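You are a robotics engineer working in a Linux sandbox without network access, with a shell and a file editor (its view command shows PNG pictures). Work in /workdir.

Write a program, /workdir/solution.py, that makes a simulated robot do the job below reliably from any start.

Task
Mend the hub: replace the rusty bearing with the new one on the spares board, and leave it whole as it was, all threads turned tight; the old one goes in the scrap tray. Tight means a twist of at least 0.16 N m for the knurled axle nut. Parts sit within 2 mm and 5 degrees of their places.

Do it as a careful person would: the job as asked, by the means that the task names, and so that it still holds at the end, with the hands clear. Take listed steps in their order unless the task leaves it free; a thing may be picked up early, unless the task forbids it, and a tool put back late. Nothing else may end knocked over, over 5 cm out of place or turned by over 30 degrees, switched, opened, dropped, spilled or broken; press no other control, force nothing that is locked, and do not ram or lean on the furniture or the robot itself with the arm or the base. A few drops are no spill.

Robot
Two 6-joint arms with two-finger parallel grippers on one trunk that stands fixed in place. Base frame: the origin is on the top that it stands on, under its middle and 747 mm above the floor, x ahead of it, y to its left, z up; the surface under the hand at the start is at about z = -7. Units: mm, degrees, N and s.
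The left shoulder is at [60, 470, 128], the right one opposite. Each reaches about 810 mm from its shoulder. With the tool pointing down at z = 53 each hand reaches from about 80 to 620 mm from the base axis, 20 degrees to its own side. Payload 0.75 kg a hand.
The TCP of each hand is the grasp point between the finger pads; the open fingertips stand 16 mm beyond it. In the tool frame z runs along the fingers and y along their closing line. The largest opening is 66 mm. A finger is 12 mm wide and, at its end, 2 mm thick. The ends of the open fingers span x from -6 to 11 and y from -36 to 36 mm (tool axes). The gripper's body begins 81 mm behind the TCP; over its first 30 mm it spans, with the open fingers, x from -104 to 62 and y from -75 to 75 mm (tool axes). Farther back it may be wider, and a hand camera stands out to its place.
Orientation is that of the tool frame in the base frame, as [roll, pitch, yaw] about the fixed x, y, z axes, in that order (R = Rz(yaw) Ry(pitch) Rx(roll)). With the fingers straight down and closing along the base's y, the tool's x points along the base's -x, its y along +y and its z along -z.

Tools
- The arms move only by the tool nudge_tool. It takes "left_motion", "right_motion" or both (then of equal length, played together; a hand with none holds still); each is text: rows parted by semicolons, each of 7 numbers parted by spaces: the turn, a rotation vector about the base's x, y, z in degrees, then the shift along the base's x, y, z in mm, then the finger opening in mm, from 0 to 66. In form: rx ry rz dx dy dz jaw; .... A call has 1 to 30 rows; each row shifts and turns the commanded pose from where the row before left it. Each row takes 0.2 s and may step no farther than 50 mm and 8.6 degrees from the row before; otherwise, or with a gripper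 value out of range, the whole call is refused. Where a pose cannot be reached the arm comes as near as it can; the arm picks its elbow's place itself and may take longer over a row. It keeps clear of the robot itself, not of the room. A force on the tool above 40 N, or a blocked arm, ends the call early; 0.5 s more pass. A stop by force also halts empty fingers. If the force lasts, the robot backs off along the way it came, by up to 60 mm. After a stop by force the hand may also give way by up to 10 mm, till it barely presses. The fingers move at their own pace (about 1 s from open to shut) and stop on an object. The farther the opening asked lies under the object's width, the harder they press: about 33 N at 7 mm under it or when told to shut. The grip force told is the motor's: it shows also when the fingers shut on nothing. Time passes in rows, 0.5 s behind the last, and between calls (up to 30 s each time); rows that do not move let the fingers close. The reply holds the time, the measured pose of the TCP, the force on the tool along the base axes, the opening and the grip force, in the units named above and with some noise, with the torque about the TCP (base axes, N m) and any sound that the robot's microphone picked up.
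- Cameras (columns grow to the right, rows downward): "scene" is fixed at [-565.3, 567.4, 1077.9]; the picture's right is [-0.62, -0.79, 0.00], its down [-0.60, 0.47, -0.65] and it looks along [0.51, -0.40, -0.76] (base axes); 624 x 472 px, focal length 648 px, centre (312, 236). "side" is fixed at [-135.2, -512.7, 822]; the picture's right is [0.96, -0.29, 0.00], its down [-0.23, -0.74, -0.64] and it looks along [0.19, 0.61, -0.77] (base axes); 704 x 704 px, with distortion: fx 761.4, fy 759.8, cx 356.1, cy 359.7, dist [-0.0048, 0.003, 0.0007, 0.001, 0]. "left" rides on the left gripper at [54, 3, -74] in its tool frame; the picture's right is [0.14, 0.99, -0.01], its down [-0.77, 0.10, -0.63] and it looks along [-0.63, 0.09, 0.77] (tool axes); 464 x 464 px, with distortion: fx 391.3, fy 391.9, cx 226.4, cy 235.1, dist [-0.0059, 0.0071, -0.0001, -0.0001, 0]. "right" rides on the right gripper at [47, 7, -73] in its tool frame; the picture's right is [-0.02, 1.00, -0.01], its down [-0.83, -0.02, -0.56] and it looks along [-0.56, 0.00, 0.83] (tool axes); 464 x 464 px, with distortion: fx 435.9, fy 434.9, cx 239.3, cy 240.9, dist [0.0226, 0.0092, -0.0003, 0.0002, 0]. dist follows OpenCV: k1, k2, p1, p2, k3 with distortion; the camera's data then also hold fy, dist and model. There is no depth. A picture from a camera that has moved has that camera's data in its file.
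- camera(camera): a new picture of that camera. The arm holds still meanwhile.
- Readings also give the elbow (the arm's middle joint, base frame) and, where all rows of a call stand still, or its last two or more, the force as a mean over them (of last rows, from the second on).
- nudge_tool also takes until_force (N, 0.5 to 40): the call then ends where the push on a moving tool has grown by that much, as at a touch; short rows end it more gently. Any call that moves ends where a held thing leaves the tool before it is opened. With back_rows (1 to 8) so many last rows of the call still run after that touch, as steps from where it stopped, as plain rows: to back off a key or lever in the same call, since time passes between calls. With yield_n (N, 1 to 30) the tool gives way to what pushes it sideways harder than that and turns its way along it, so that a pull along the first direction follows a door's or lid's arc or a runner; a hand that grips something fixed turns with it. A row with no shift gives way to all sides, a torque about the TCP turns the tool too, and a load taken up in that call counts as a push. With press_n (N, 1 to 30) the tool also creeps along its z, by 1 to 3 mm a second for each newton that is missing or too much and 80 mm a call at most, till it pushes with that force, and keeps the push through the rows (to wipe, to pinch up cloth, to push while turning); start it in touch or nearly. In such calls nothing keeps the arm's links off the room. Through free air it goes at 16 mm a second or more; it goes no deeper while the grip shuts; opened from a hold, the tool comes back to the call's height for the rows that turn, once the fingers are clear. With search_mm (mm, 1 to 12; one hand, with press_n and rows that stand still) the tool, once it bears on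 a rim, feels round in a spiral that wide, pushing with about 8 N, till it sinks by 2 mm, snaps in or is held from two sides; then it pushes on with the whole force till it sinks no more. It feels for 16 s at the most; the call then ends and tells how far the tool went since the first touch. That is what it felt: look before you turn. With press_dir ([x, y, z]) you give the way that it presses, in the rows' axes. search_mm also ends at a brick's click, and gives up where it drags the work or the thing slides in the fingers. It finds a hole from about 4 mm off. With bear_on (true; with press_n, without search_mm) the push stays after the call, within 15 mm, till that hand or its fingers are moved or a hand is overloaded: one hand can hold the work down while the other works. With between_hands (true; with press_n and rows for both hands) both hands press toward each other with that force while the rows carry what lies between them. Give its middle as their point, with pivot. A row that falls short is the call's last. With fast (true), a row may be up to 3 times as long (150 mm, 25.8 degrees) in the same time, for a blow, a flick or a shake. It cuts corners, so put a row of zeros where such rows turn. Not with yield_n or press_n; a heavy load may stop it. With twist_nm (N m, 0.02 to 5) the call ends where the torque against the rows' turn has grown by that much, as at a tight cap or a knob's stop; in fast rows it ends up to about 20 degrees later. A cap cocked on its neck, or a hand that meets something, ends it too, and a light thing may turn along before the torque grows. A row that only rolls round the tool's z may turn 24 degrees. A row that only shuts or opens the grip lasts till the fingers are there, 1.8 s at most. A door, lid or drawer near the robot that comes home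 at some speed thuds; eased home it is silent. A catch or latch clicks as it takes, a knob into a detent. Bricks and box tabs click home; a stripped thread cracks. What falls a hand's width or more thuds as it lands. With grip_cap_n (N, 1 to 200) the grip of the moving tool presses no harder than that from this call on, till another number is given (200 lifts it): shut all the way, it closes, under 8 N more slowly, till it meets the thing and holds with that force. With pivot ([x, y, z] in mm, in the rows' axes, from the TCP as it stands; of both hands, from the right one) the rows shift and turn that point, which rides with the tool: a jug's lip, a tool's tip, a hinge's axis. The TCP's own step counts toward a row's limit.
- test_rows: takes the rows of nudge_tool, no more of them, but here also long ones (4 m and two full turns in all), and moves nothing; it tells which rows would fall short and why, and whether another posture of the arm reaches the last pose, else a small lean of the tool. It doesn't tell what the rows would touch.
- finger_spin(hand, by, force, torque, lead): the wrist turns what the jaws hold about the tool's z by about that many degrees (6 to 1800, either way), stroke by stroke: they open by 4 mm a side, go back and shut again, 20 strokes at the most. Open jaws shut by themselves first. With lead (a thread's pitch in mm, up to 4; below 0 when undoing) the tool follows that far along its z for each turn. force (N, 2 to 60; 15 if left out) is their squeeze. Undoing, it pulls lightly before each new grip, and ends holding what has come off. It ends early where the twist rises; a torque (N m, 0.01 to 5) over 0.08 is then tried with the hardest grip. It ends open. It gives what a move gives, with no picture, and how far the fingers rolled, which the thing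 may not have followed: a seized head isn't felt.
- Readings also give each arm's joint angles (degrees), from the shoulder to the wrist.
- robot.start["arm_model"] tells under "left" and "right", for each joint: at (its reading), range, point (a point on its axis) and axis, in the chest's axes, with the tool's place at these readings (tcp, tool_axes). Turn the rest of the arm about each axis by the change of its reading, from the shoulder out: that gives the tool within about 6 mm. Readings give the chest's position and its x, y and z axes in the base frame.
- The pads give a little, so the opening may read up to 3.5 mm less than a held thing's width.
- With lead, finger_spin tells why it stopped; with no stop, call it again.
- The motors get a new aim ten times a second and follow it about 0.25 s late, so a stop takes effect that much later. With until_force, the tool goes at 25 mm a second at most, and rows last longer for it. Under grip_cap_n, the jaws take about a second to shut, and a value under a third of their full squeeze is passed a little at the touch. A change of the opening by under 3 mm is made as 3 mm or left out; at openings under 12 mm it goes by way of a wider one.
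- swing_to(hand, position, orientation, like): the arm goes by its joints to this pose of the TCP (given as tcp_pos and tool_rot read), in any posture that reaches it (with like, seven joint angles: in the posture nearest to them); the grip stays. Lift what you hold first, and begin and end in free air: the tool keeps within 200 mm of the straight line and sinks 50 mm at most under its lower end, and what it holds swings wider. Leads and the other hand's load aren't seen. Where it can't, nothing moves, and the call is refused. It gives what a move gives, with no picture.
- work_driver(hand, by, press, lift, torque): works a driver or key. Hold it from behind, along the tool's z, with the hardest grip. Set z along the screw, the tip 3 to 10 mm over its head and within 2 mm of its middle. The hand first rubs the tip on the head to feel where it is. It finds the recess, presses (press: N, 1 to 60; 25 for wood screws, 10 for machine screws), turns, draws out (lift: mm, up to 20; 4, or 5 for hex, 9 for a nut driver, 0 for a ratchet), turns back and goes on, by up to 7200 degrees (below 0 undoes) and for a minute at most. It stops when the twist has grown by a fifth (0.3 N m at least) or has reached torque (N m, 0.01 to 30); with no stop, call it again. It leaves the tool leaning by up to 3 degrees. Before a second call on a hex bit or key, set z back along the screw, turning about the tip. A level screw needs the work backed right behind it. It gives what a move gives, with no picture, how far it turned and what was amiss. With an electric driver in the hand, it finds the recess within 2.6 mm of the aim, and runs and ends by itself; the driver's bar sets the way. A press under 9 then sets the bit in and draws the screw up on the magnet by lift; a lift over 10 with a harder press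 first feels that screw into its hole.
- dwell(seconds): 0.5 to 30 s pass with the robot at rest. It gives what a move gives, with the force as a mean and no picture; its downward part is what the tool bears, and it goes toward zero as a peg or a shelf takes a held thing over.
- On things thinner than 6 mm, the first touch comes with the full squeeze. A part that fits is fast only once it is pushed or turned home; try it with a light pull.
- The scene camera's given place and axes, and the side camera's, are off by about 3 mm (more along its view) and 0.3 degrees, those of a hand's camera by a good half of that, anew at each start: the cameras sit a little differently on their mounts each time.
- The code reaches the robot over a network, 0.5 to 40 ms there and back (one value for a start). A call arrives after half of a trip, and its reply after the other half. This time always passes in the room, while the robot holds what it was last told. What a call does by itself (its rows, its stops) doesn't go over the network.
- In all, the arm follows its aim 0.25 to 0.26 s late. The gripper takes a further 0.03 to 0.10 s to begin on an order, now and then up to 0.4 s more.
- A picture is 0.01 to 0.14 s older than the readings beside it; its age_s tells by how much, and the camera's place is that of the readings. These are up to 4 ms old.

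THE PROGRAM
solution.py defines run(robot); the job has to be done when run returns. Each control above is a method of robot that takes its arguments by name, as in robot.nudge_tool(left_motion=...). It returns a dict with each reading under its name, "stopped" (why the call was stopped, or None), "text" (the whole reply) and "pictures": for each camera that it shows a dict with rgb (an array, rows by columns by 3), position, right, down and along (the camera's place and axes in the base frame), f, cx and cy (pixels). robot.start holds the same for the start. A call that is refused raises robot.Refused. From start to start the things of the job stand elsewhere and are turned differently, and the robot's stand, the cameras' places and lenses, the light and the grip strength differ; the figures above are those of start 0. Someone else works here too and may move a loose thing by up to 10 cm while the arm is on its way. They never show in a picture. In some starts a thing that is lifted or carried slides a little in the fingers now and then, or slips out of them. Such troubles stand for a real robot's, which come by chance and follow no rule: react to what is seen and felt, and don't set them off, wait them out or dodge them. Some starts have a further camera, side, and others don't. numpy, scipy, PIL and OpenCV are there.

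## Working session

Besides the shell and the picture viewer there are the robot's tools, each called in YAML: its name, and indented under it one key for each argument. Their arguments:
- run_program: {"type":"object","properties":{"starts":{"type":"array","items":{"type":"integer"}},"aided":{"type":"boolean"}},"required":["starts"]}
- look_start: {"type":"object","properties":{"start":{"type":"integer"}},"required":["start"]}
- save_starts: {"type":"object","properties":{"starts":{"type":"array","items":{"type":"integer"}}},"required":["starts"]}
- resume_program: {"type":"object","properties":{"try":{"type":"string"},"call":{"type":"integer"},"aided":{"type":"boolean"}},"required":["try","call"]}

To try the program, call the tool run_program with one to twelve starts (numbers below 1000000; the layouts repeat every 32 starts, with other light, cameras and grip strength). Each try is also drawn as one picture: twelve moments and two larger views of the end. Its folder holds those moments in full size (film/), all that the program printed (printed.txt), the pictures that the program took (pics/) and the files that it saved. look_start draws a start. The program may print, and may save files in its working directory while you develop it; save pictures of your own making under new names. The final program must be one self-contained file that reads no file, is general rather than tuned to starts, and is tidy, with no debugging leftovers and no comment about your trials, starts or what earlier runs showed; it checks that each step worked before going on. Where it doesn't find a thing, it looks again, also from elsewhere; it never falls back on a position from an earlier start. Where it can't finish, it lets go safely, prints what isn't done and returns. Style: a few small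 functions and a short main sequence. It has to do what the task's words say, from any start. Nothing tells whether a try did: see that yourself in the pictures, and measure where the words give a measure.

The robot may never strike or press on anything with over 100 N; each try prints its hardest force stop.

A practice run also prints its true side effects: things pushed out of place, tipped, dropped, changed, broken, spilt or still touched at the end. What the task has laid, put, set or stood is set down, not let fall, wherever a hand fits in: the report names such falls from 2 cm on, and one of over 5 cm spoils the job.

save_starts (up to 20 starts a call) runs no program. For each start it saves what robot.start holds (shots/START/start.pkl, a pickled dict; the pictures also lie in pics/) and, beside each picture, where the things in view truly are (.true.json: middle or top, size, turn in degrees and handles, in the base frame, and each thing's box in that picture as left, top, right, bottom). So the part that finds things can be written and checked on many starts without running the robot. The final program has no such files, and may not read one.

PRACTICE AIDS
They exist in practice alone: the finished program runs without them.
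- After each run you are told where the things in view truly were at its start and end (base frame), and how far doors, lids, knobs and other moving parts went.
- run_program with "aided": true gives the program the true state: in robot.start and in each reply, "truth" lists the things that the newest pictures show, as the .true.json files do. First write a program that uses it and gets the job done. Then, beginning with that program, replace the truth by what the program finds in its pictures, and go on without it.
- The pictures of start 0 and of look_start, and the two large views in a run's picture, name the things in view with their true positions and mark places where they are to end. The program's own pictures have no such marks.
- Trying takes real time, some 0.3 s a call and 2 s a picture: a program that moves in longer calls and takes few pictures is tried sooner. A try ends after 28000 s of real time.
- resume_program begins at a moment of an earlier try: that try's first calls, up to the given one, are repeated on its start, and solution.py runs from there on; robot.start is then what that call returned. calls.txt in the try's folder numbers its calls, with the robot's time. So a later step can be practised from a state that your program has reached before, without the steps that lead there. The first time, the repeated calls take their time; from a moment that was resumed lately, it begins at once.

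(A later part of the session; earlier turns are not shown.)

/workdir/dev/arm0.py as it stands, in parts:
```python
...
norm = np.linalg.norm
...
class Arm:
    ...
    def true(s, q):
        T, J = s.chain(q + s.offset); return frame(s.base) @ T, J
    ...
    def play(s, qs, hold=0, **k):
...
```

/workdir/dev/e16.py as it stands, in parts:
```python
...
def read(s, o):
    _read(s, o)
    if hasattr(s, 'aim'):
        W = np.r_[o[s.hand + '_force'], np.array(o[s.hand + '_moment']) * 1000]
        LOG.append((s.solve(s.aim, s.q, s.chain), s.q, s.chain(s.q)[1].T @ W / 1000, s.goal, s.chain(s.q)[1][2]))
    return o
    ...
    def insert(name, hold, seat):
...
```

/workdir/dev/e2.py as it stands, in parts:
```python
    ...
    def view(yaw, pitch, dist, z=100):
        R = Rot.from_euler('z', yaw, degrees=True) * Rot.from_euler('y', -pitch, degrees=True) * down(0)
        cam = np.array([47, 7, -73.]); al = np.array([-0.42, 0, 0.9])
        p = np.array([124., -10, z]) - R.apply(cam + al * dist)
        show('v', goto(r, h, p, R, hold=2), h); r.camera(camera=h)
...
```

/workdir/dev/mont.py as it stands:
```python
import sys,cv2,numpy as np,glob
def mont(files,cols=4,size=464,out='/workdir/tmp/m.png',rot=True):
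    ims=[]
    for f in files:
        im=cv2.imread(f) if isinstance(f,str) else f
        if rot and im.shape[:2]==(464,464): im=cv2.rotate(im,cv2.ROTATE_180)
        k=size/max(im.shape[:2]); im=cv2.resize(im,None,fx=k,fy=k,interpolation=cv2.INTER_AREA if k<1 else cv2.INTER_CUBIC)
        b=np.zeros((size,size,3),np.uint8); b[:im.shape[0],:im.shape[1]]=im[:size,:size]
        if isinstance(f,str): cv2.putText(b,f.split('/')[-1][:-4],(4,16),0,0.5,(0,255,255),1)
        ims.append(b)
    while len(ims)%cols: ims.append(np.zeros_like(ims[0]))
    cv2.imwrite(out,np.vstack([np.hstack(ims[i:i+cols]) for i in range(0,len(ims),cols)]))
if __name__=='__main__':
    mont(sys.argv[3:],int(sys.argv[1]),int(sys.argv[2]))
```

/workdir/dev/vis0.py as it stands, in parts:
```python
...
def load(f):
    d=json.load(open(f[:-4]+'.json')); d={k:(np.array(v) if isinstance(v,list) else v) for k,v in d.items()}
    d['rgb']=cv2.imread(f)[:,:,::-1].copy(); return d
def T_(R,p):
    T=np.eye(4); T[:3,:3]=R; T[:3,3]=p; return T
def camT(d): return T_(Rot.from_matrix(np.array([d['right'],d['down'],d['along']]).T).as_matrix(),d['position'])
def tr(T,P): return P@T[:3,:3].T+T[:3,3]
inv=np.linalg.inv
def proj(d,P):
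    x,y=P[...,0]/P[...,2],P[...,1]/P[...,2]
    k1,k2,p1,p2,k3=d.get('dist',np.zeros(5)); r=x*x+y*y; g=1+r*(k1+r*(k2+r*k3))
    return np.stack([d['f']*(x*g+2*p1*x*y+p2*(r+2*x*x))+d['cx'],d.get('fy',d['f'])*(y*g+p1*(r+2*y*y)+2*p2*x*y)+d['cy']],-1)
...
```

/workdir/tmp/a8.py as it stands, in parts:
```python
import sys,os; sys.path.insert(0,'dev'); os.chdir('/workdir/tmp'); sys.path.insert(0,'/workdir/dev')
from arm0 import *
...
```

View /workdir/tmp/m.png

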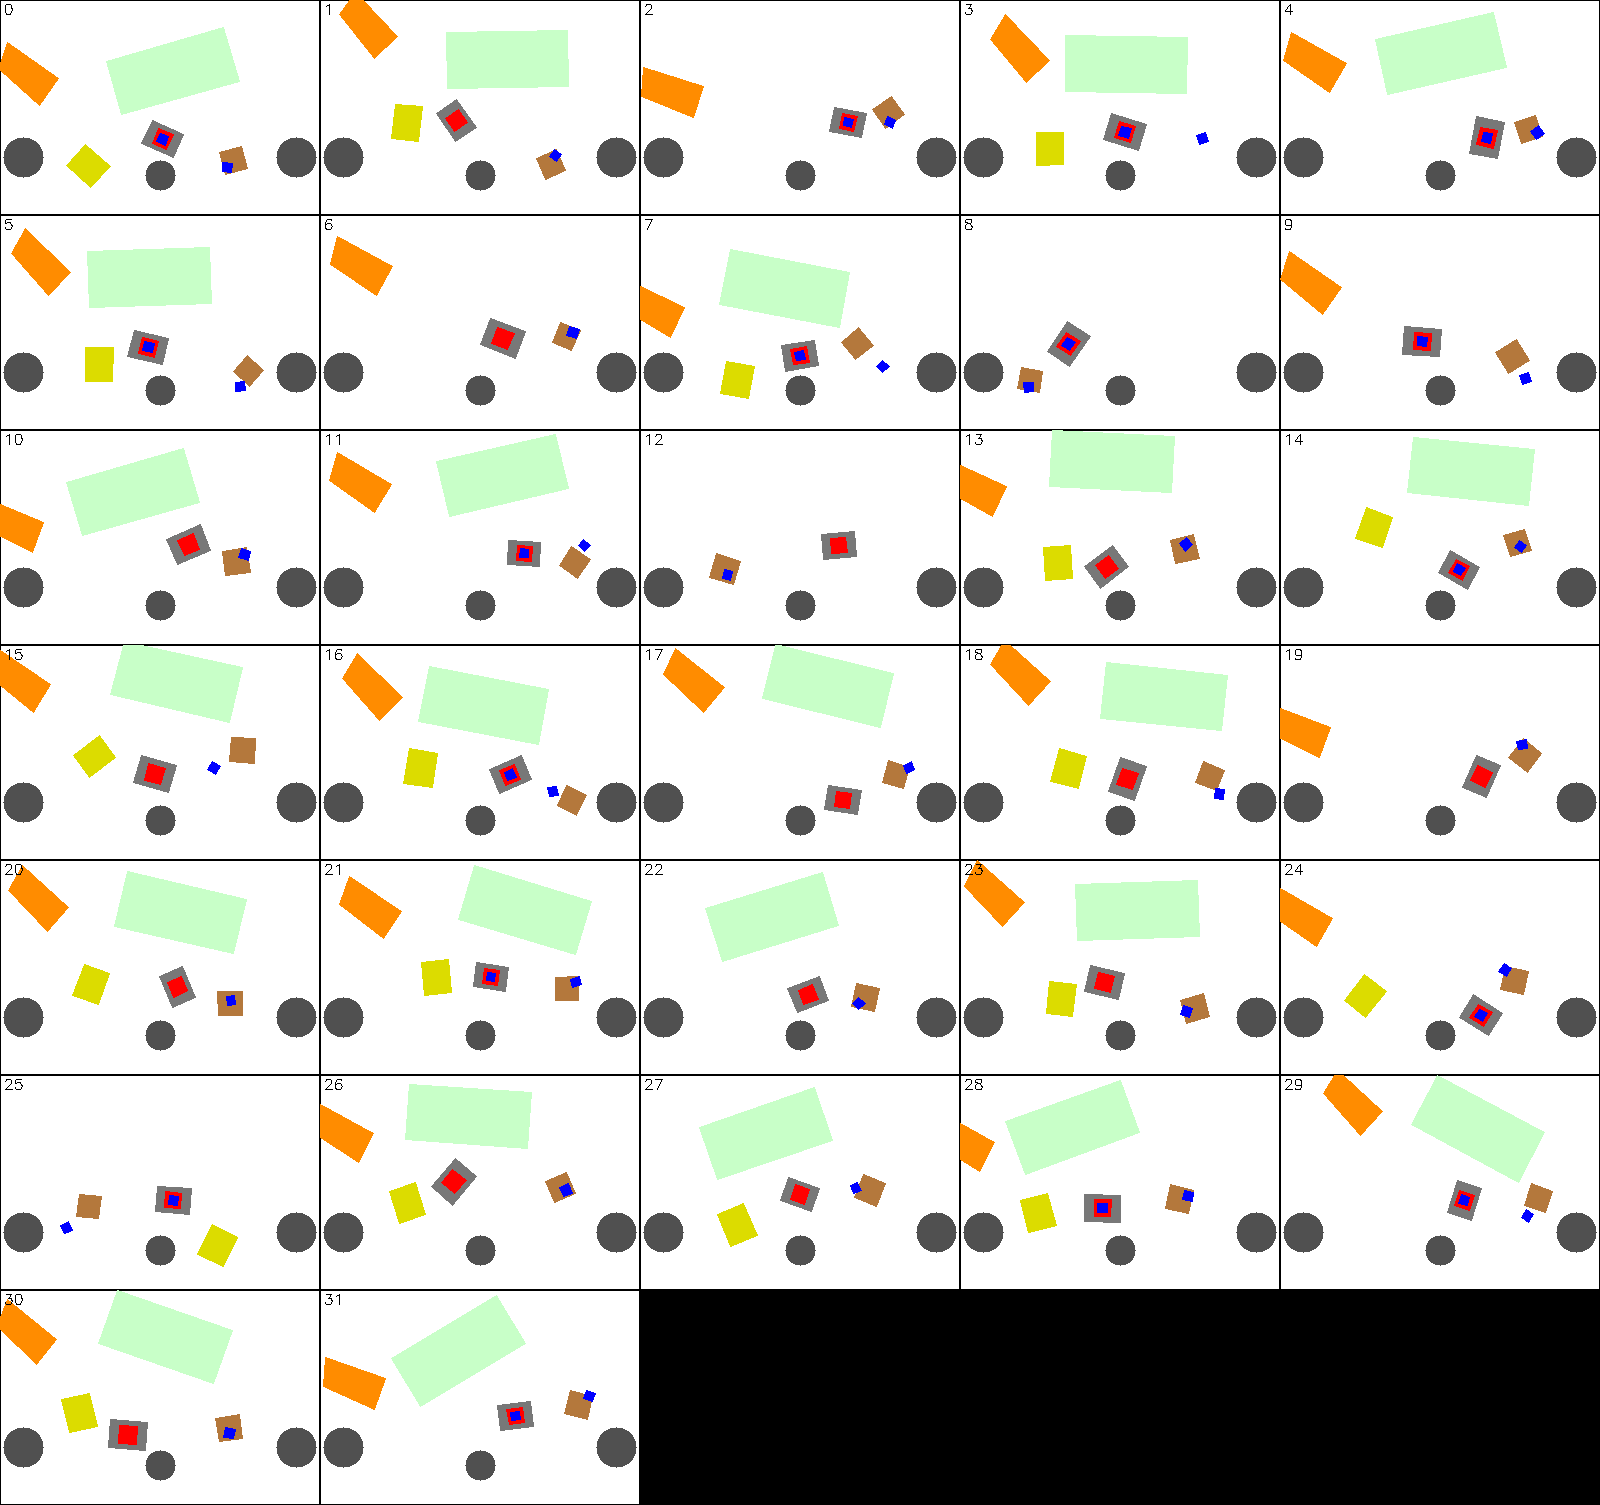

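```bash
cd /workdir; python3 - <<'EOF'
import cv2,numpy as np,json,os
ims=[]
for i in (2,4,6,8,9,10,11,12,17,19,22,25,29,31,14,24):
    im=cv2.resize(cv2.imread(f'shots/{i}/pics/000_scene.png'),(440,333),interpolation=cv2.INTER_AREA); cv2.putText(im,str(i),(3,18),0,.7,(0,0,255),2); ims.append(im)
cv2.imwrite('tmp/m.png',np.vstack([np.hstack(ims[i:i+4]) for i in range(0,16,4)]))
print([ (i,[round(v) for v in json.load(open(f'shots/{i}/pics/000_scene.json'))['position']]) for i in range(0,32,4)])
print([i for i in range(32) if os.path.exists(f'shots/{i}/pics/000_side.png')])
EOF
```

```text
[(0, [-565, 567, 1078]), (4, [306, 809, 752]), (8, [592, -474, 892]), (12, [731, 366, 963]), (16, [-393, -292, 872]), (20, [-135, 569, 909]), (24, [194, 790, 817]), (28, [-907, 506, 1360])]
[0, 1, 2, 3, 4, 5, 6, 7, 8, 9, 10, 11, 12, 13, 14, 15, 16, 17, 18, 19, 20, 21, 22, 23, 24, 25, 26, 27, 28, 29, 30, 31]
```

View /workdir/tmp/m.png

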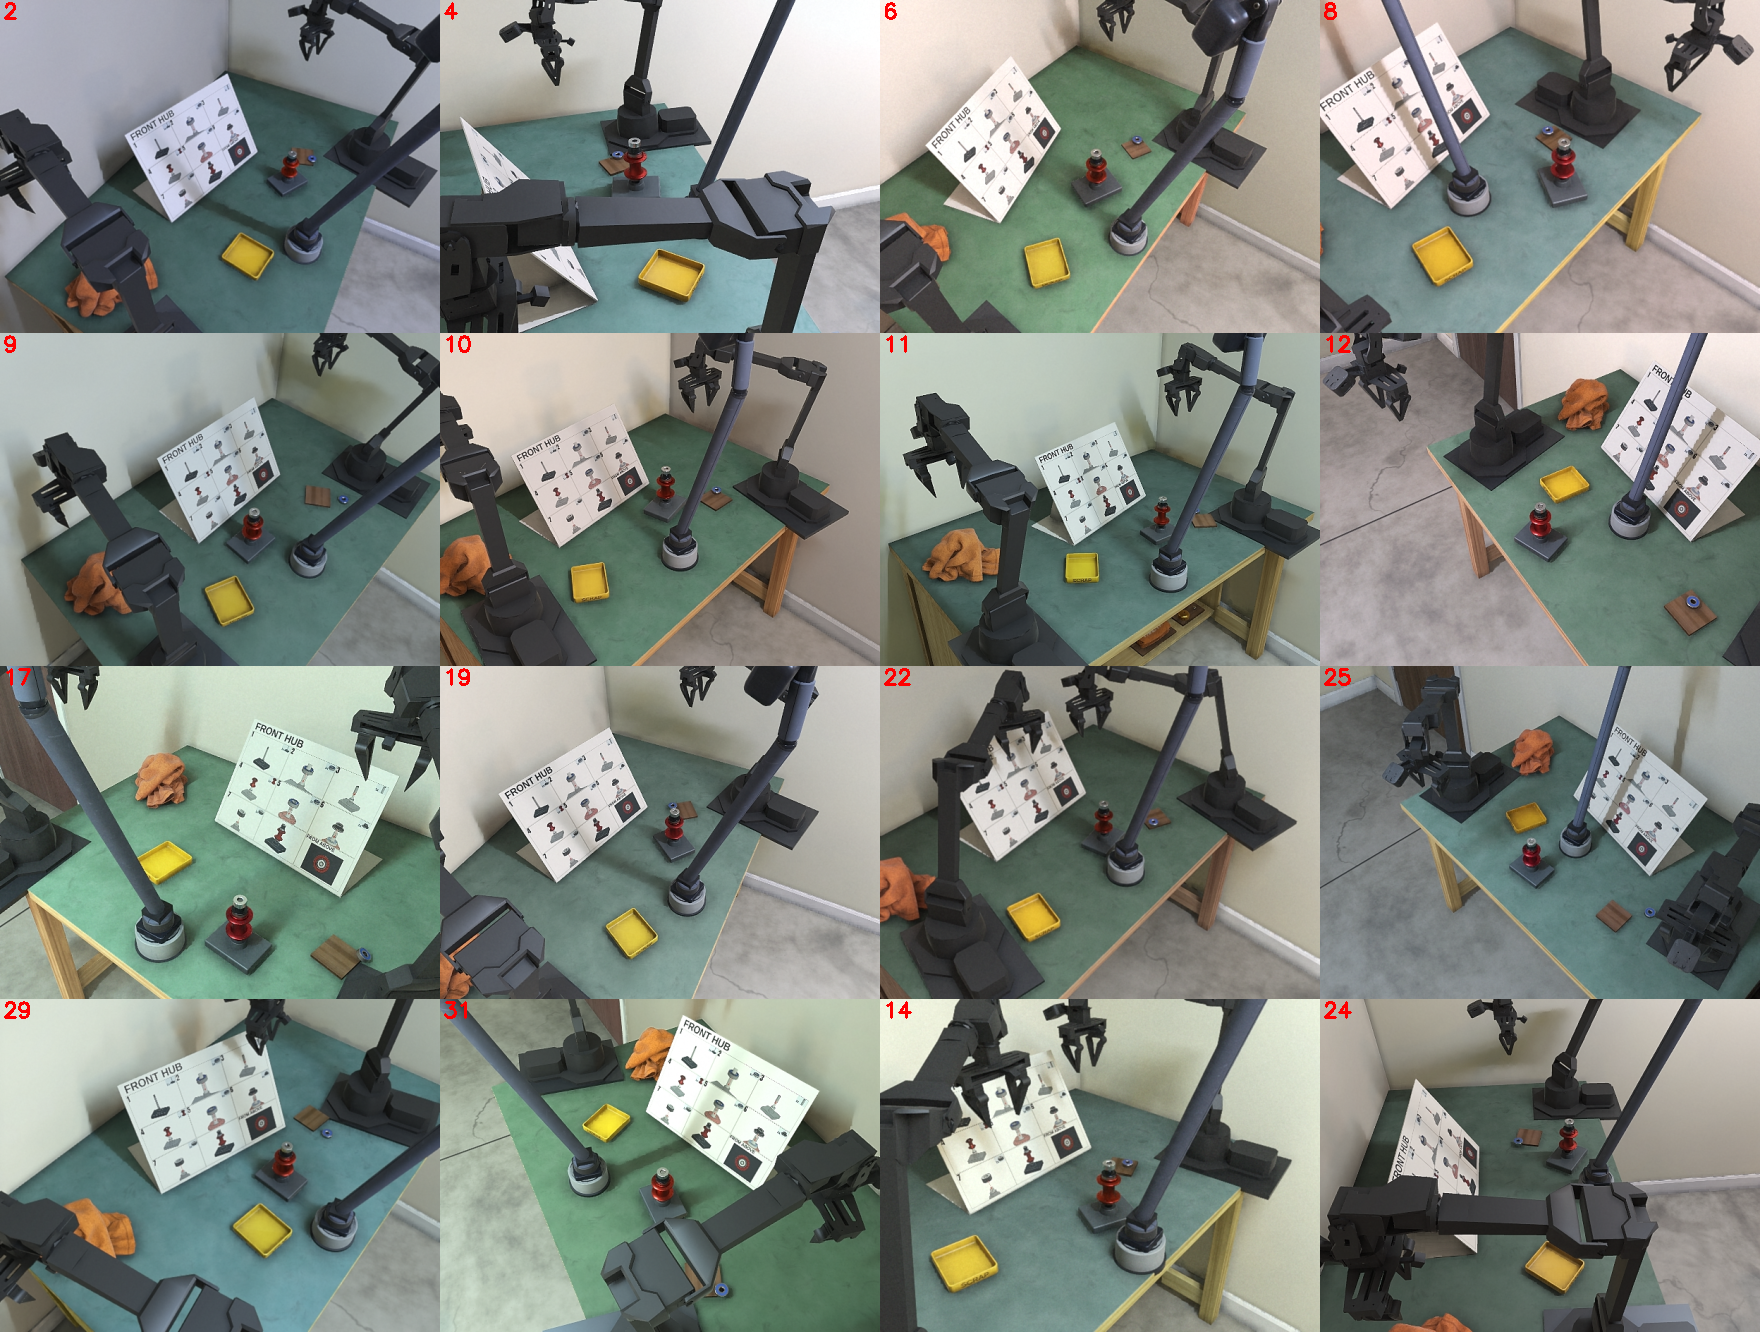

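```bash
mkdir -p /workdir/src; cd /workdir; cat > tmp/c1.py <<'EOF'
import sys; sys.path.insert(0,'dev')
from vis0 import *
import pickle
# post triangulation overlay + hand overlay
def tool(st,h):
    return T_(Rot.from_euler('xyz',st[h+'_tool_rot'],degrees=True).as_matrix(),st[h+'_tcp_pos'])
def down(p,yaw,lean=0): return T_(Rot.from_euler('ZY',[yaw,180-lean],degrees=True).as_matrix(),p)
HAND=np.array([[0,0,-115,40],[0,0,-160,42],[0,0,-200,45],[5,50,-98,28],[5,-50,-98,28],[62,5,-85,20],[-60,0,-112,25],[-100,0,-125,38],[3,45,-50,18],[3,-45,-50,18],[2,36,-15,12],[2,-36,-15,12]])
def circ(im,d,P,r,k,col):
    Pc=tr(inv(camT(d)),P); u=proj(d,Pc)
    for x,z,rr in zip(u,Pc[:,2],r): cv2.circle(im,(int(x[0]*k),int(x[1]*k)),int(rr*d['f']/z*k),col,1)
    return u.mean(0)*k
ims=[]
for f,T in (('runs/012_start0/pics/122_side.png',None),('runs/013_start0/pics/174_side.png',down([117,-12,137.6],0)),('runs/014_start0/pics/257_side.png',None),('shots/8/pics/000_scene.png',(8,'left')),('shots/12/pics/000_scene.png',(12,'right')),('shots/4/pics/000_scene.png',(4,'right')),('shots/4/pics/000_scene.png',(4,'left')),('shots/17/pics/000_scene.png',None)):
    d=load(f); k=2.5 if T is not None else .9; im=cv2.resize(d['rgb'][:,:,::-1],None,fx=k,fy=k,interpolation=cv2.INTER_CUBIC); im=(255*(im/255)**.6).astype(np.uint8)
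    if isinstance(T,tuple): T=tool(pickle.load(open(f'shots/{T[0]}/start.pkl','rb')),T[1])
    if T is not None: c=circ(im,d,tr(T,HAND[:,:3]*1.),HAND[:,3],k,(0,255,0))
    else:
        z=np.array([25,75,150,225,300,400.]); c=circ(im,d,np.c_[-np.maximum(z-75,0)*.3,0*z,z],[54,36,24,24,24,24],k,(0,255,255))
    im=cv2.copyMakeBorder(im,400,400,400,400,0); x,y=(c+400).astype(int); ims.append(im[y-240:y+240,x-220:x+220])
cv2.imwrite('tmp/m.png',np.vstack([np.hstack(ims[:4]),np.hstack(ims[4:])]))
EOF
python3 tmp/c1.py
```

```text
(no output)
```

View /workdir/tmp/m.png

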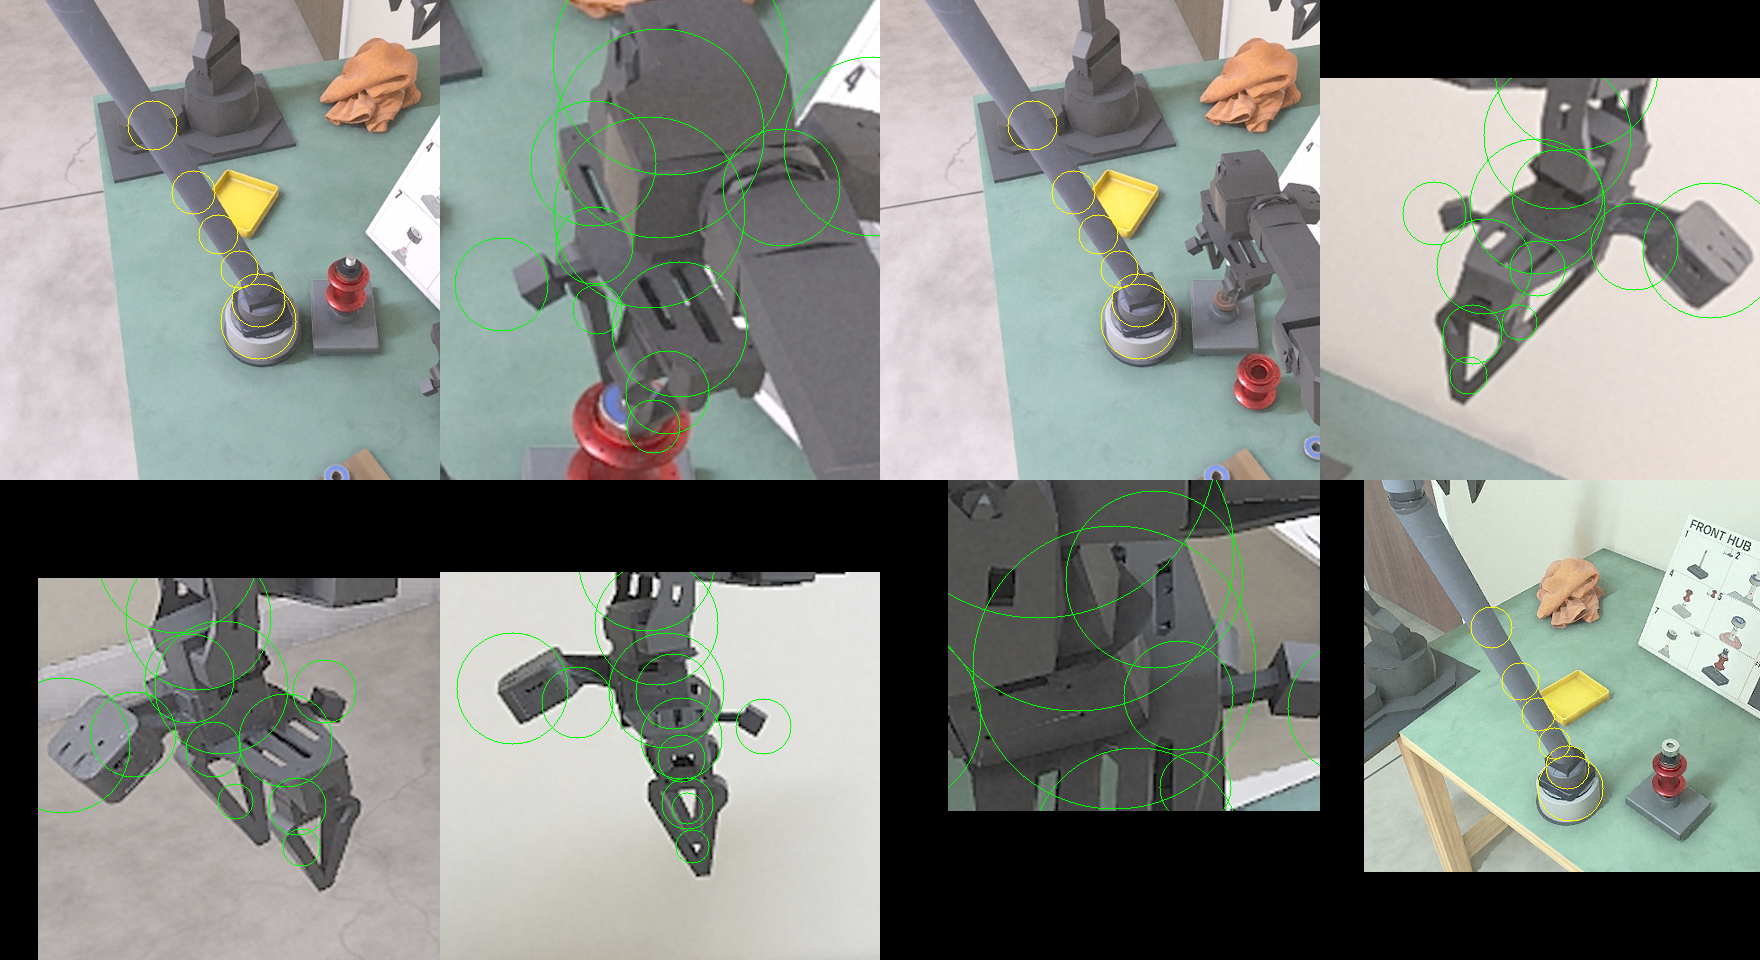

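```bash
cd /workdir; cat > src/a_head.py <<'EOF'
"""Replace the rusty bearing of a hub that stands on its axle stand, and scrap the old one.

Lengths are in mm, and z counts from the table top. A pose is a 4 x 4 matrix: a tool's has its origin at
the pinch point between the fingertips, a part's in the middle of its underside.
"""
from dataclasses import dataclass, field, replace
from functools import cached_property
from itertools import product

import cv2
import numpy as np
from numpy.linalg import inv, norm
from scipy import ndimage
from scipy.optimize import least_squares
from scipy.spatial.transform import Rotation


class Trouble(Exception):
    """A step did not work."""


# ---------------------------------------------------------------- parts

@dataclass(eq=False)
class Part:
    """A turned part, described by its nominal measures."""
    name: str
    solids: list                        # cylinders: radius, from height, to height
    rings: list                         # further circular edges: radius, height
    colour: str = ''
    patches: list = ()                  # circles that have (+1) or lack (-1) the colour: radius, height, sign
    seat: float = 0                     # height of its underside on the axle
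    pinch: float = 0                    # height at which it is gripped
    width: float = 0                    # its width there
    pose: np.ndarray = field(default_factory=lambda: np.eye(4))

    @property
    def height(self):
        return max(top for _, _, top in self.solids)

    @property
    def radius(self):
        return max(radius for radius, _, _ in self.solids)


AXLE_TOP, PITCH, LOWER_SEAT, UPPER_SEAT = 148, 2, 48, 114
AXLE = Part('axle', [(21, 16, 36), (10, 36, 48), (5.5, 48, AXLE_TOP)], [])
BEARING = Part('new bearing', [(16, 0, 10)], [(6.2, 10), (9.3, 10), (13.4, 10)], 'blue',
               [(10.5, 10, 1), (12.3, 10, 1), (21, 10, -1)], pinch=9.5, width=32)
RUSTY = replace(BEARING, name='rusty bearing', colour='rust', patches=[(9, 10, 1), (14, 10, 1), (24, 10, -1)])
SPACER = Part('spacer tube', [(8.5, 0, 56)], [(6.3, 56)], 'steel',
              [(7.4, 56, 1), (13, 56, -1)], seat=58, pinch=48, width=17)
SHELL = Part('hub shell', [(19.5, 0, 6.5), (28, 6.5, 9.5), (15, 9.5, 54.5), (28, 54.5, 57.5), (19.5, 57.5, 64)], [],
             'red', [(25, 57.5, 1), (22, 9.5, 1), (12, 32, 1), (48, 32, -1)], seat=54, pinch=62.5, width=39)
CAP = Part('dust cap', [(17, 0, 3), (10, 3, 13)], [(6.3, 13)], 'black',
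           [(8, 13, 1), (14, 3, 1), (23, 3, -1)], seat=124, pinch=8.5, width=20)
NUT = Part('axle nut', [(13.2, 0, 12)], [(6, 12)], 'steel',
           [(8, 12, 1), (11, 12, 1), (22, 12, -1)], seat=137, pinch=6.5, width=26.5)
TRAY = Part('scrap tray', [(70, 0, 21)], [], 'yellow', [(15, 4, 1), (30, 4, 1), (44, 12, 1), (72, 12, -1)])


# ---------------------------------------------------------------- geometry

def turn(vector):
    return cv2.Rodrigues(np.asarray(vector, float))[0]


def frame(place=(0, 0, 0), rotation=np.eye(3)):
    pose = np.eye(4)
    pose[:3, :3], pose[:3, 3] = rotation, place
    return pose


def upright(place, yaw=0):
    return frame(place, turn([0, 0, np.radians(yaw)]))


def gap(pose, other):
    """The shift and the rotation vector that lead from the other pose to this one."""
    return np.r_[pose[:3, 3] - other[:3, 3], Rotation.from_matrix(pose[:3, :3] @ other[:3, :3].T).as_rotvec()]


def shifted(pose, step):
    return frame(pose[:3, 3] + step[:3], turn(step[3:]) @ pose[:3, :3])


def raised(pose, height):
    return frame([0, 0, height]) @ pose


def apply(pose, points):
    return np.asarray(points) @ pose[:3, :3].T + pose[:3, 3]


def circle(radius, height, count):
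    angle = np.arange(count) * 2 * np.pi / count
    return np.c_[radius * np.cos(angle), radius * np.sin(angle), np.full(count, height)]


def lattice(reach, step):
    """Shifts that fill a box of the given half sizes."""
    return np.array(list(product(*(np.arange(-(half // step), half // step + 1) * step for half in reach))))


EOF
cat > src/b_vision.py <<'EOF'
# ---------------------------------------------------------------- seeing

def ramp(value, low, high):
    return np.clip((value - low) / (high - low), 0, 1)


class View:
    """A picture, the pose of its camera, and which pixels show something else than the fingers."""

    def __init__(self, picture, pose, fingers=()):
        self.lens, self.pose = picture, pose
        self.rgb = np.asarray(picture['rgb'], np.float32)
        self.tones = cv2.GaussianBlur(20 * np.sqrt(self.rgb + 10), (0, 0), 0.7)
        self.clear = np.pad(np.ones(np.subtract(self.rgb.shape[:2], 8), np.float32), 4)
        for corners in fingers:
            cv2.fillConvexPoly(self.clear, cv2.convexHull(self.project(corners).astype(np.int32)), 0)

    def project(self, points):
        lens, local = self.lens, apply(inv(self.pose), points)
        x, y = (np.clip(local[..., k] / np.maximum(local[..., 2], 1), -3, 3) for k in (0, 1))
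        k1, k2, p1, p2, k3 = lens.get('dist', np.zeros(5))
        r = np.minimum(x * x + y * y, 1)
        bulge = 1 + r * (k1 + r * (k2 + r * k3))
        x, y = x * bulge + 2 * p1 * x * y + p2 * (r + 2 * x * x), y * bulge + 2 * p2 * x * y + p1 * (r + 2 * y * y)
        return np.stack([lens['f'] * x + lens['cx'], lens.get('fy', lens['f']) * y + lens['cy']], -1)

    @staticmethod
    def sample(image, pixels):
        return cv2.remap(image, pixels.astype(np.float32), None, cv2.INTER_LINEAR)

    @cached_property
    def hues(self):
        """Logarithms of red over green, of blue over green, and of green."""
        red, green, blue = np.log(cv2.GaussianBlur(self.rgb, (0, 0), 0.7) + 12).transpose(2, 0, 1)
        return red - green, blue - green, green

    def colour(self, name):
        """How much each pixel looks like the named colour, from 0 to 1."""
        red, blue, light = self.hues
        light = light - np.median(light[self.clear > 0])
        return self.clear * {
            'red': ramp(red, 0.4, 0.7) * ramp(blue + 0.25 * red, -0.15, 0),
            'rust': ramp(red, 0.1, 0.22) * ramp(red, 0.9, 0.7) * ramp(blue, -0.05, -0.15) * ramp(blue + 2 * red, -0.2, 0),
            'yellow': ramp(blue, -0.5, -0.8) * ramp(red, 0.45, 0.3),
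            'blue': ramp(blue, 0.12, 0.28) * ramp(blue - red, 0.2, 0.4),
            'steel': ramp(light, 0.05, 0.3) * ramp(np.hypot(red, blue), 0.35, 0.2),
            'black': ramp(light, -0.3, -0.6) * ramp(np.hypot(red, blue), 0.5, 0.3),
        }[name]

    @cached_property
    def grain(self):
        """The way the edges run at each pixel, as a vector of the doubled angle that is 1 long on a clear edge."""
        dx, dy = (cv2.Sobel(self.tones, -1, *order, scale=1 / 8) for order in ((1, 0), (0, 1)))
        tensor = np.dstack([term.sum(2) for term in (dx * dx - dy * dy, 2 * dx * dy, dx * dx + dy * dy)])
        tensor = cv2.GaussianBlur(tensor, (0, 0), 1.5)
        return tensor[..., :2] * (self.clear / (tensor[..., 2] + 3 * np.median(tensor[..., 2]) + 4))[..., None]

    def edges(self, pixels, normals, reach):
        """The nearest clear edge along each normal: its pixel and a weight."""
        along = np.arange(-reach - 1, reach + 1.01, 0.5)
        tones = self.sample(self.tones, pixels[:, None] + along[:, None] * normals[:, None])
        slope = norm(tones[:, 2:] - tones[:, :-2], axis=2)
        before, here, after, along = slope[:, :-2], slope[:, 1:-1], slope[:, 2:], along[2:-2]
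        merit = ((here > before) & (here >= after)) * np.sqrt(here) * np.exp(-(along / reach) ** 2)
        best = np.arange(len(pixels)), merit.argmax(1)
        bend = np.minimum(before[best] - 2 * here[best] + after[best], -1e-6)
        offset = along[best[1]] + np.clip((before[best] - after[best]) / (4 * bend), -0.5, 0.5)
        weight = ramp(here[best], 3, 14) * (merit[best] > 0) * self.sample(self.clear, pixels[None])[0]
        return pixels + offset[:, None] * normals, weight


def unhidden(points, solids, eye):
    """Which of the points the eye sees past the cylinders."""
    seen, ray = np.ones(len(points), bool), eye - points
    for radius, bottom, top in solids:
        ends = (np.array([[bottom + 0.02], [top - 0.02]]) - points[:, 2]) / ray[:, 2]
        first, last = np.maximum(ends.min(0), 0), np.minimum(ends.max(0), 1)
        nearest = np.clip(-(points * ray)[:, :2].sum(1) / (ray * ray)[:, :2].sum(1), first, last)
        seen &= (last <= first) | (norm((points + nearest[:, None] * ray)[:, :2], axis=1) > radius - 0.01)
    return seen


def outline(view, part, pose, size):
    """Points on the visible edges of the part, in its own frame, and the edges' normals in the picture."""
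    eye = apply(inv(pose), view.pose[:3, 3]) / size
    rims = [(radius, height) for radius, *heights in part.solids for height in heights] + list(part.rings)
    points = [circle(radius, height, int(4 * radius) + 16) for radius, height in rims]
    ways = [np.cross([0, 0, 1], ring) for ring in points]
    for (radius, bottom, top), side in product(part.solids, (-1, 1)):
        angle = np.arctan2(eye[1], eye[0]) + side * np.arccos(min(1, radius / norm(eye[:2])))
        heights = np.arange(bottom + 1, top, 2)
        points.append([(radius * np.cos(angle), radius * np.sin(angle), height) for height in heights])
        ways.append([(0, 0, 10)] * len(heights))
    points, ways = np.vstack(points), np.vstack(ways)
    seen = unhidden(points, part.solids, eye)
    points, ways = points[seen] * size, ways[seen] / 100
    normals = (view.project(apply(pose, points + ways)) - view.project(apply(pose, points)))[:, ::-1] * [1, -1]
    return points, normals / norm(normals, axis=1, keepdims=True)


def edge_match(view, part, pose, size, shifts):
    """For each shift of the pose, how well the picture's edges run along the part's."""
    points, normals = outline(view, part, pose, size)
    thin = slice(None, None, len(points) // 120 + 1)
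    (x, y), pixels = normals[thin].T, view.project(apply(pose, points[thin]) + shifts[:, None])
    total = (view.sample(view.grain, pixels) * np.c_[x * x - y * y, 2 * x * y]).sum((1, 2))
    return np.maximum(total, 0) / np.maximum(view.sample(view.clear, pixels).sum(1), 0.6 * len(x))


def colour_match(view, part, pose, size, shifts):
    """For each shift of the pose, how well the part's colour shows on it and ends around it."""
    colour, shares = view.colour(part.colour), []
    for wanted in (1, -1):
        points = np.vstack([circle(radius, height, 16) for radius, height, sign in part.patches if sign == wanted])
        pixels = view.project(apply(pose, points * size) + shifts[:, None])
        seen = np.maximum(view.sample(view.clear, pixels).mean(1), 0.5)
        shares.append(view.sample(colour, pixels).mean(1) / seen)
    return shares[0] * (1 - 0.8 * shares[1])


def fit(view, part, pose, size, play, reaches=(6, 4, 3, 2)):
    """Refine a pose on the picture's edges; play is the likely error of x, y, z (mm) and the tilt (degrees)."""
    middle = frame([0, 0, part.height * size])
    spread = np.r_[play[:3], np.radians([play[3]] * 2)]

    def moved(change):
        return shifted(pose @ middle, np.r_[change * spread, 0]) @ inv(middle)

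    def misfit(change):
        across = ((view.project(apply(moved(change), points)) - found) * normals).sum(1) * 3 / reach
        return np.r_[weight * np.sign(across) * np.sqrt(np.log1p(across ** 2)) / 2, change]

    change = np.zeros(5)
    for reach in reaches:
        points, normals = outline(view, part, moved(change), size)
        found, weight = view.edges(view.project(apply(moved(change), points)), normals, reach)
        change = least_squares(misfit, change, max_nfev=12).x
    return moved(change)


def camera_pose(picture):
    axes = np.transpose([picture['right'], picture['down'], picture['along']])
    return frame(picture['position'], Rotation.from_matrix(axes).as_matrix())


EOF
cat > dev/t0.py <<'EOF'
import sys,json,glob,pickle,time,os
sys.path.insert(0,'/workdir/dev')
for f in sorted(glob.glob('/workdir/src/[ab]_*.py')): exec(compile(open(f).read(),f,'exec'))
from mont import mont
np.set_printoptions(precision=2,suppress=True,linewidth=200)
def load(f):
    d=json.load(open(f[:-4]+'.json')); d['rgb']=cv2.imread(f)[:,:,::-1].copy(); return d
def draw(v,pts,scale=2,box=None,rot=True,mask=True,text=''):
    im=v.rgb[:,:,::-1].astype(np.uint8).copy()
    if mask: im[cv2.Canny((v.clear*255).astype(np.uint8),50,100)>0]=(255,255,0)
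    im=cv2.resize(im,None,fx=scale,fy=scale,interpolation=cv2.INTER_CUBIC)
    for u,c in zip(pts,[(0,255,0),(0,255,255),(255,0,255)]):
        for x,y in u: cv2.circle(im,(int(round((x+.5)*scale-.5)),int(round((y+.5)*scale-.5))),1,c,-1)
    if box is not None:
        cx,cy,h=[int(a*scale) for a in box]; im=cv2.copyMakeBorder(im,h,h,h,h,0)[max(cy,0):max(cy,0)+2*h,max(cx,0):max(cx,0)+2*h]
    im=cv2.rotate(im,cv2.ROTATE_180) if rot else im.copy()
    cv2.putText(im,text,(4,int(im.shape[0]/22)),0,im.shape[0]/800,(0,255,255),2)
    return im
EOF
cat > tmp/c2.py <<'EOF'
exec(open('dev/t0.py').read())
G=lattice((230,420,0),4)+[150,0,0]
for i in range(32):
    T={}
    for f in glob.glob(f'shots/{i}/pics/*.true.json'):
        for t in json.load(open(f))['things']:
            c=t.get('centre',t.get('top'))
            if not(t['name']=='bearing' and c[2]>40): T[t['name']]=np.array(c)
    out=[]
    for cam in('scene','side'):
        d=load(f'shots/{i}/pics/000_{cam}.png'); v=View(d,raised(camera_pose(d),4))
        for p,n,z in((SHELL,'hub shell',54),(BEARING,'bearing',4),(TRAY,'scrap tray',0)):
            s=colour_match(v,p,frame([0,0,z]),1,G); k=s.argmax(); e=G[k,:2]-T[n][:2]
            far=norm(G[:,:2]-T[n][:2],axis=1)>(70 if p is not BEARING else 25)
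            out.append('%s %3.0f %.2f/%.2f'%(n[0],norm(e),s[~far].max(),s[far].max()))
    print('%2d'%i,' | '.join(out))
EOF
time python3 tmp/c2.py
```

```text
 0 h  15 0.87/0.12 | b   9 0.84/0.26 | s  13 0.94/0.35 | h   6 0.89/0.18 | b   4 1.00/0.17 | s  21 0.91/0.39
 1 h   3 0.31/0.09 | b  14 0.80/0.26 | s   9 0.84/0.55 | h   6 0.46/0.21 | b   5 0.37/0.02 | s  19 0.82/0.45
 2 h   4 0.59/0.06 | b  14 0.96/0.53 | s   4 1.00/0.32 | h   7 0.79/0.12 | b   2 0.84/0.10 | s   2 0.97/0.33
 3 h  16 0.26/0.17 | b  22 0.39/0.31 | s  12 0.95/0.35 | h  36 0.56/0.31 | b  15 0.38/0.25 | s   1 0.94/0.35
 4 h  23 0.63/0.30 | b  19 0.89/0.61 | s   4 0.84/0.36 | h   6 0.51/0.15 | b   8 0.96/0.35 | s   6 0.89/0.39
 5 h   8 0.73/0.07 | b   8 0.89/0.43 | s   6 0.96/0.37 | h   6 0.44/0.02 | b   2 0.89/0.13 | s  25 0.69/0.38
 6 h   6 0.66/0.06 | b  13 0.78/0.25 | s  12 0.91/0.41 | h   9 0.84/0.09 | b  11 0.94/0.24 | s  17 0.90/0.44
 7 h   6 0.86/0.09 | b   6 0.97/0.25 | s   4 0.98/0.27 | h   4 0.85/0.17 | b   4 0.97/0.17 | s  13 0.99/0.31
 8 h   7 0.80/0.18 | b  20 0.89/0.53 | s  12 0.91/0.46 | h   9 0.70/0.19 | b  20 0.92/0.48 | s   6 0.91/0.47
 9 h   3 0.76/0.07 | b   6 0.96/0.30 | s   5 0.96/0.30 | h   4 0.85/0.21 | b   3 1.00/0.21 | s  33 0.79/0.49
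10 h  14 0.55/0.19 | b  16 0.73/0.26 | s  11 0.96/0.47 | h  14 0.28/0.13 | b   6 0.67/0.19 | s   5 0.91/0.38
11 h   6 0.33/0.19 | b  11 0.32/0.15 | s  14 0.83/0.49 | h   4 0.51/0.07 | b   2 0.81/0.09 | s  54 0.31/0.29
12 h  18 0.77/0.13 | b  19 0.85/0.23 | s  17 0.95/0.47 | h   2 0.54/0.09 | b   6 0.85/0.22 | s  52 0.60/0.41
13 h  12 0.77/0.07 | b   4 0.99/0.18 | s   3 0.94/0.30 | h   8 0.80/0.12 | b   1 0.99/0.34 | s   3 1.00/0.33
14 h   5 0.21/0.07 | b  16 0.52/0.28 | s   9 0.93/0.47 | h  10 0.59/0.26 | b   8 0.81/0.20 | s  25 0.78/0.43
15 h   7 0.77/0.19 | b  10 0.82/0.21 | s   9 0.92/0.36 | h   4 0.85/0.15 | b   6 0.92/0.30 | s   2 0.94/0.32
16 h   2 0.87/0.10 | b   0 0.99/0.15 | s  25 0.97/0.47 | h   2 0.79/0.11 | b   0 0.91/0.16 | s   7 0.89/0.38
17 h   5 0.79/0.09 | b   9 0.42/0.14 | s  17 0.94/0.50 | h   4 0.64/0.18 | b 341 0.00/0.00 | s  16 0.80/0.36
18 h   4 0.81/0.13 | b   0 0.98/0.13 | s   9 0.96/0.39 | h   4 0.76/0.05 | b   6 0.98/0.21 | s   7 0.86/0.34
19 h   1 0.86/0.10 | b   9 0.82/0.23 | s   2 0.98/0.31 | h   8 0.82/0.11 | b   3 0.97/0.39 | s   2 0.98/0.30
20 h   6 0.46/0.05 | b   5 0.86/0.15 | s   5 1.00/0.30 | h  11 0.70/0.11 | b   1 1.00/0.32 | s   9 0.95/0.29
21 h  12 0.79/0.11 | b   3 0.80/0.12 | s   2 1.00/0.32 | h  12 0.63/0.23 | b   3 0.85/0.14 | s   7 0.91/0.38
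22 h  11 0.54/0.16 | b  15 0.73/0.23 | s   9 0.92/0.46 | h   5 0.59/0.14 | b   4 0.68/0.18 | s   4 0.93/0.37
23 h   7 0.83/0.07 | b   5 0.92/0.22 | s   8 0.98/0.34 | h   6 0.87/0.07 | b   7 0.91/0.23 | s   4 0.95/0.31
24 h   7 0.65/0.21 | b  19 0.71/0.29 | s   6 0.64/0.23 | h  19 0.35/0.09 | b   3 0.96/0.22 | s   4 0.93/0.35
25 h   4 0.83/0.09 | b   3 0.97/0.43 | s   5 0.96/0.35 | h  10 0.73/0.09 | b   6 0.97/0.56 | s   5 0.98/0.31
26 h   8 0.85/0.15 | b   6 0.84/0.18 | s   7 1.00/0.31 | h   6 0.87/0.10 | b   6 0.93/0.21 | s   2 0.97/0.40
27 h   5 0.55/0.11 | b   6 0.67/0.23 | s   8 0.93/0.39 | h   5 0.53/0.16 | b   4 0.73/0.22 | s  13 0.90/0.39
28 h   2 0.85/0.10 | b   4 0.81/0.18 | s   3 0.93/0.34 | h   2 0.88/0.07 | b   6 0.95/0.20 | s   3 0.96/0.30
29 h   8 0.60/0.07 | b   5 0.96/0.23 | s   2 1.00/0.30 | h  12 0.82/0.16 | b   8 0.98/0.37 | s   2 0.96/0.43
30 h  35 0.27/0.11 | b   4 0.98/0.24 | s  34 0.89/0.42 | h   3 0.84/0.19 | b   4 0.99/0.25 | s  32 0.37/0.18
31 h   9 0.57/0.09 | b   4 0.87/0.18 | s  11 0.99/0.36 | h  13 0.59/0.20 | b   2 0.83/0.18 | s   6 0.94/0.33
real	0m19.723s
user	0m17.212s
sys	0m2.400s
```

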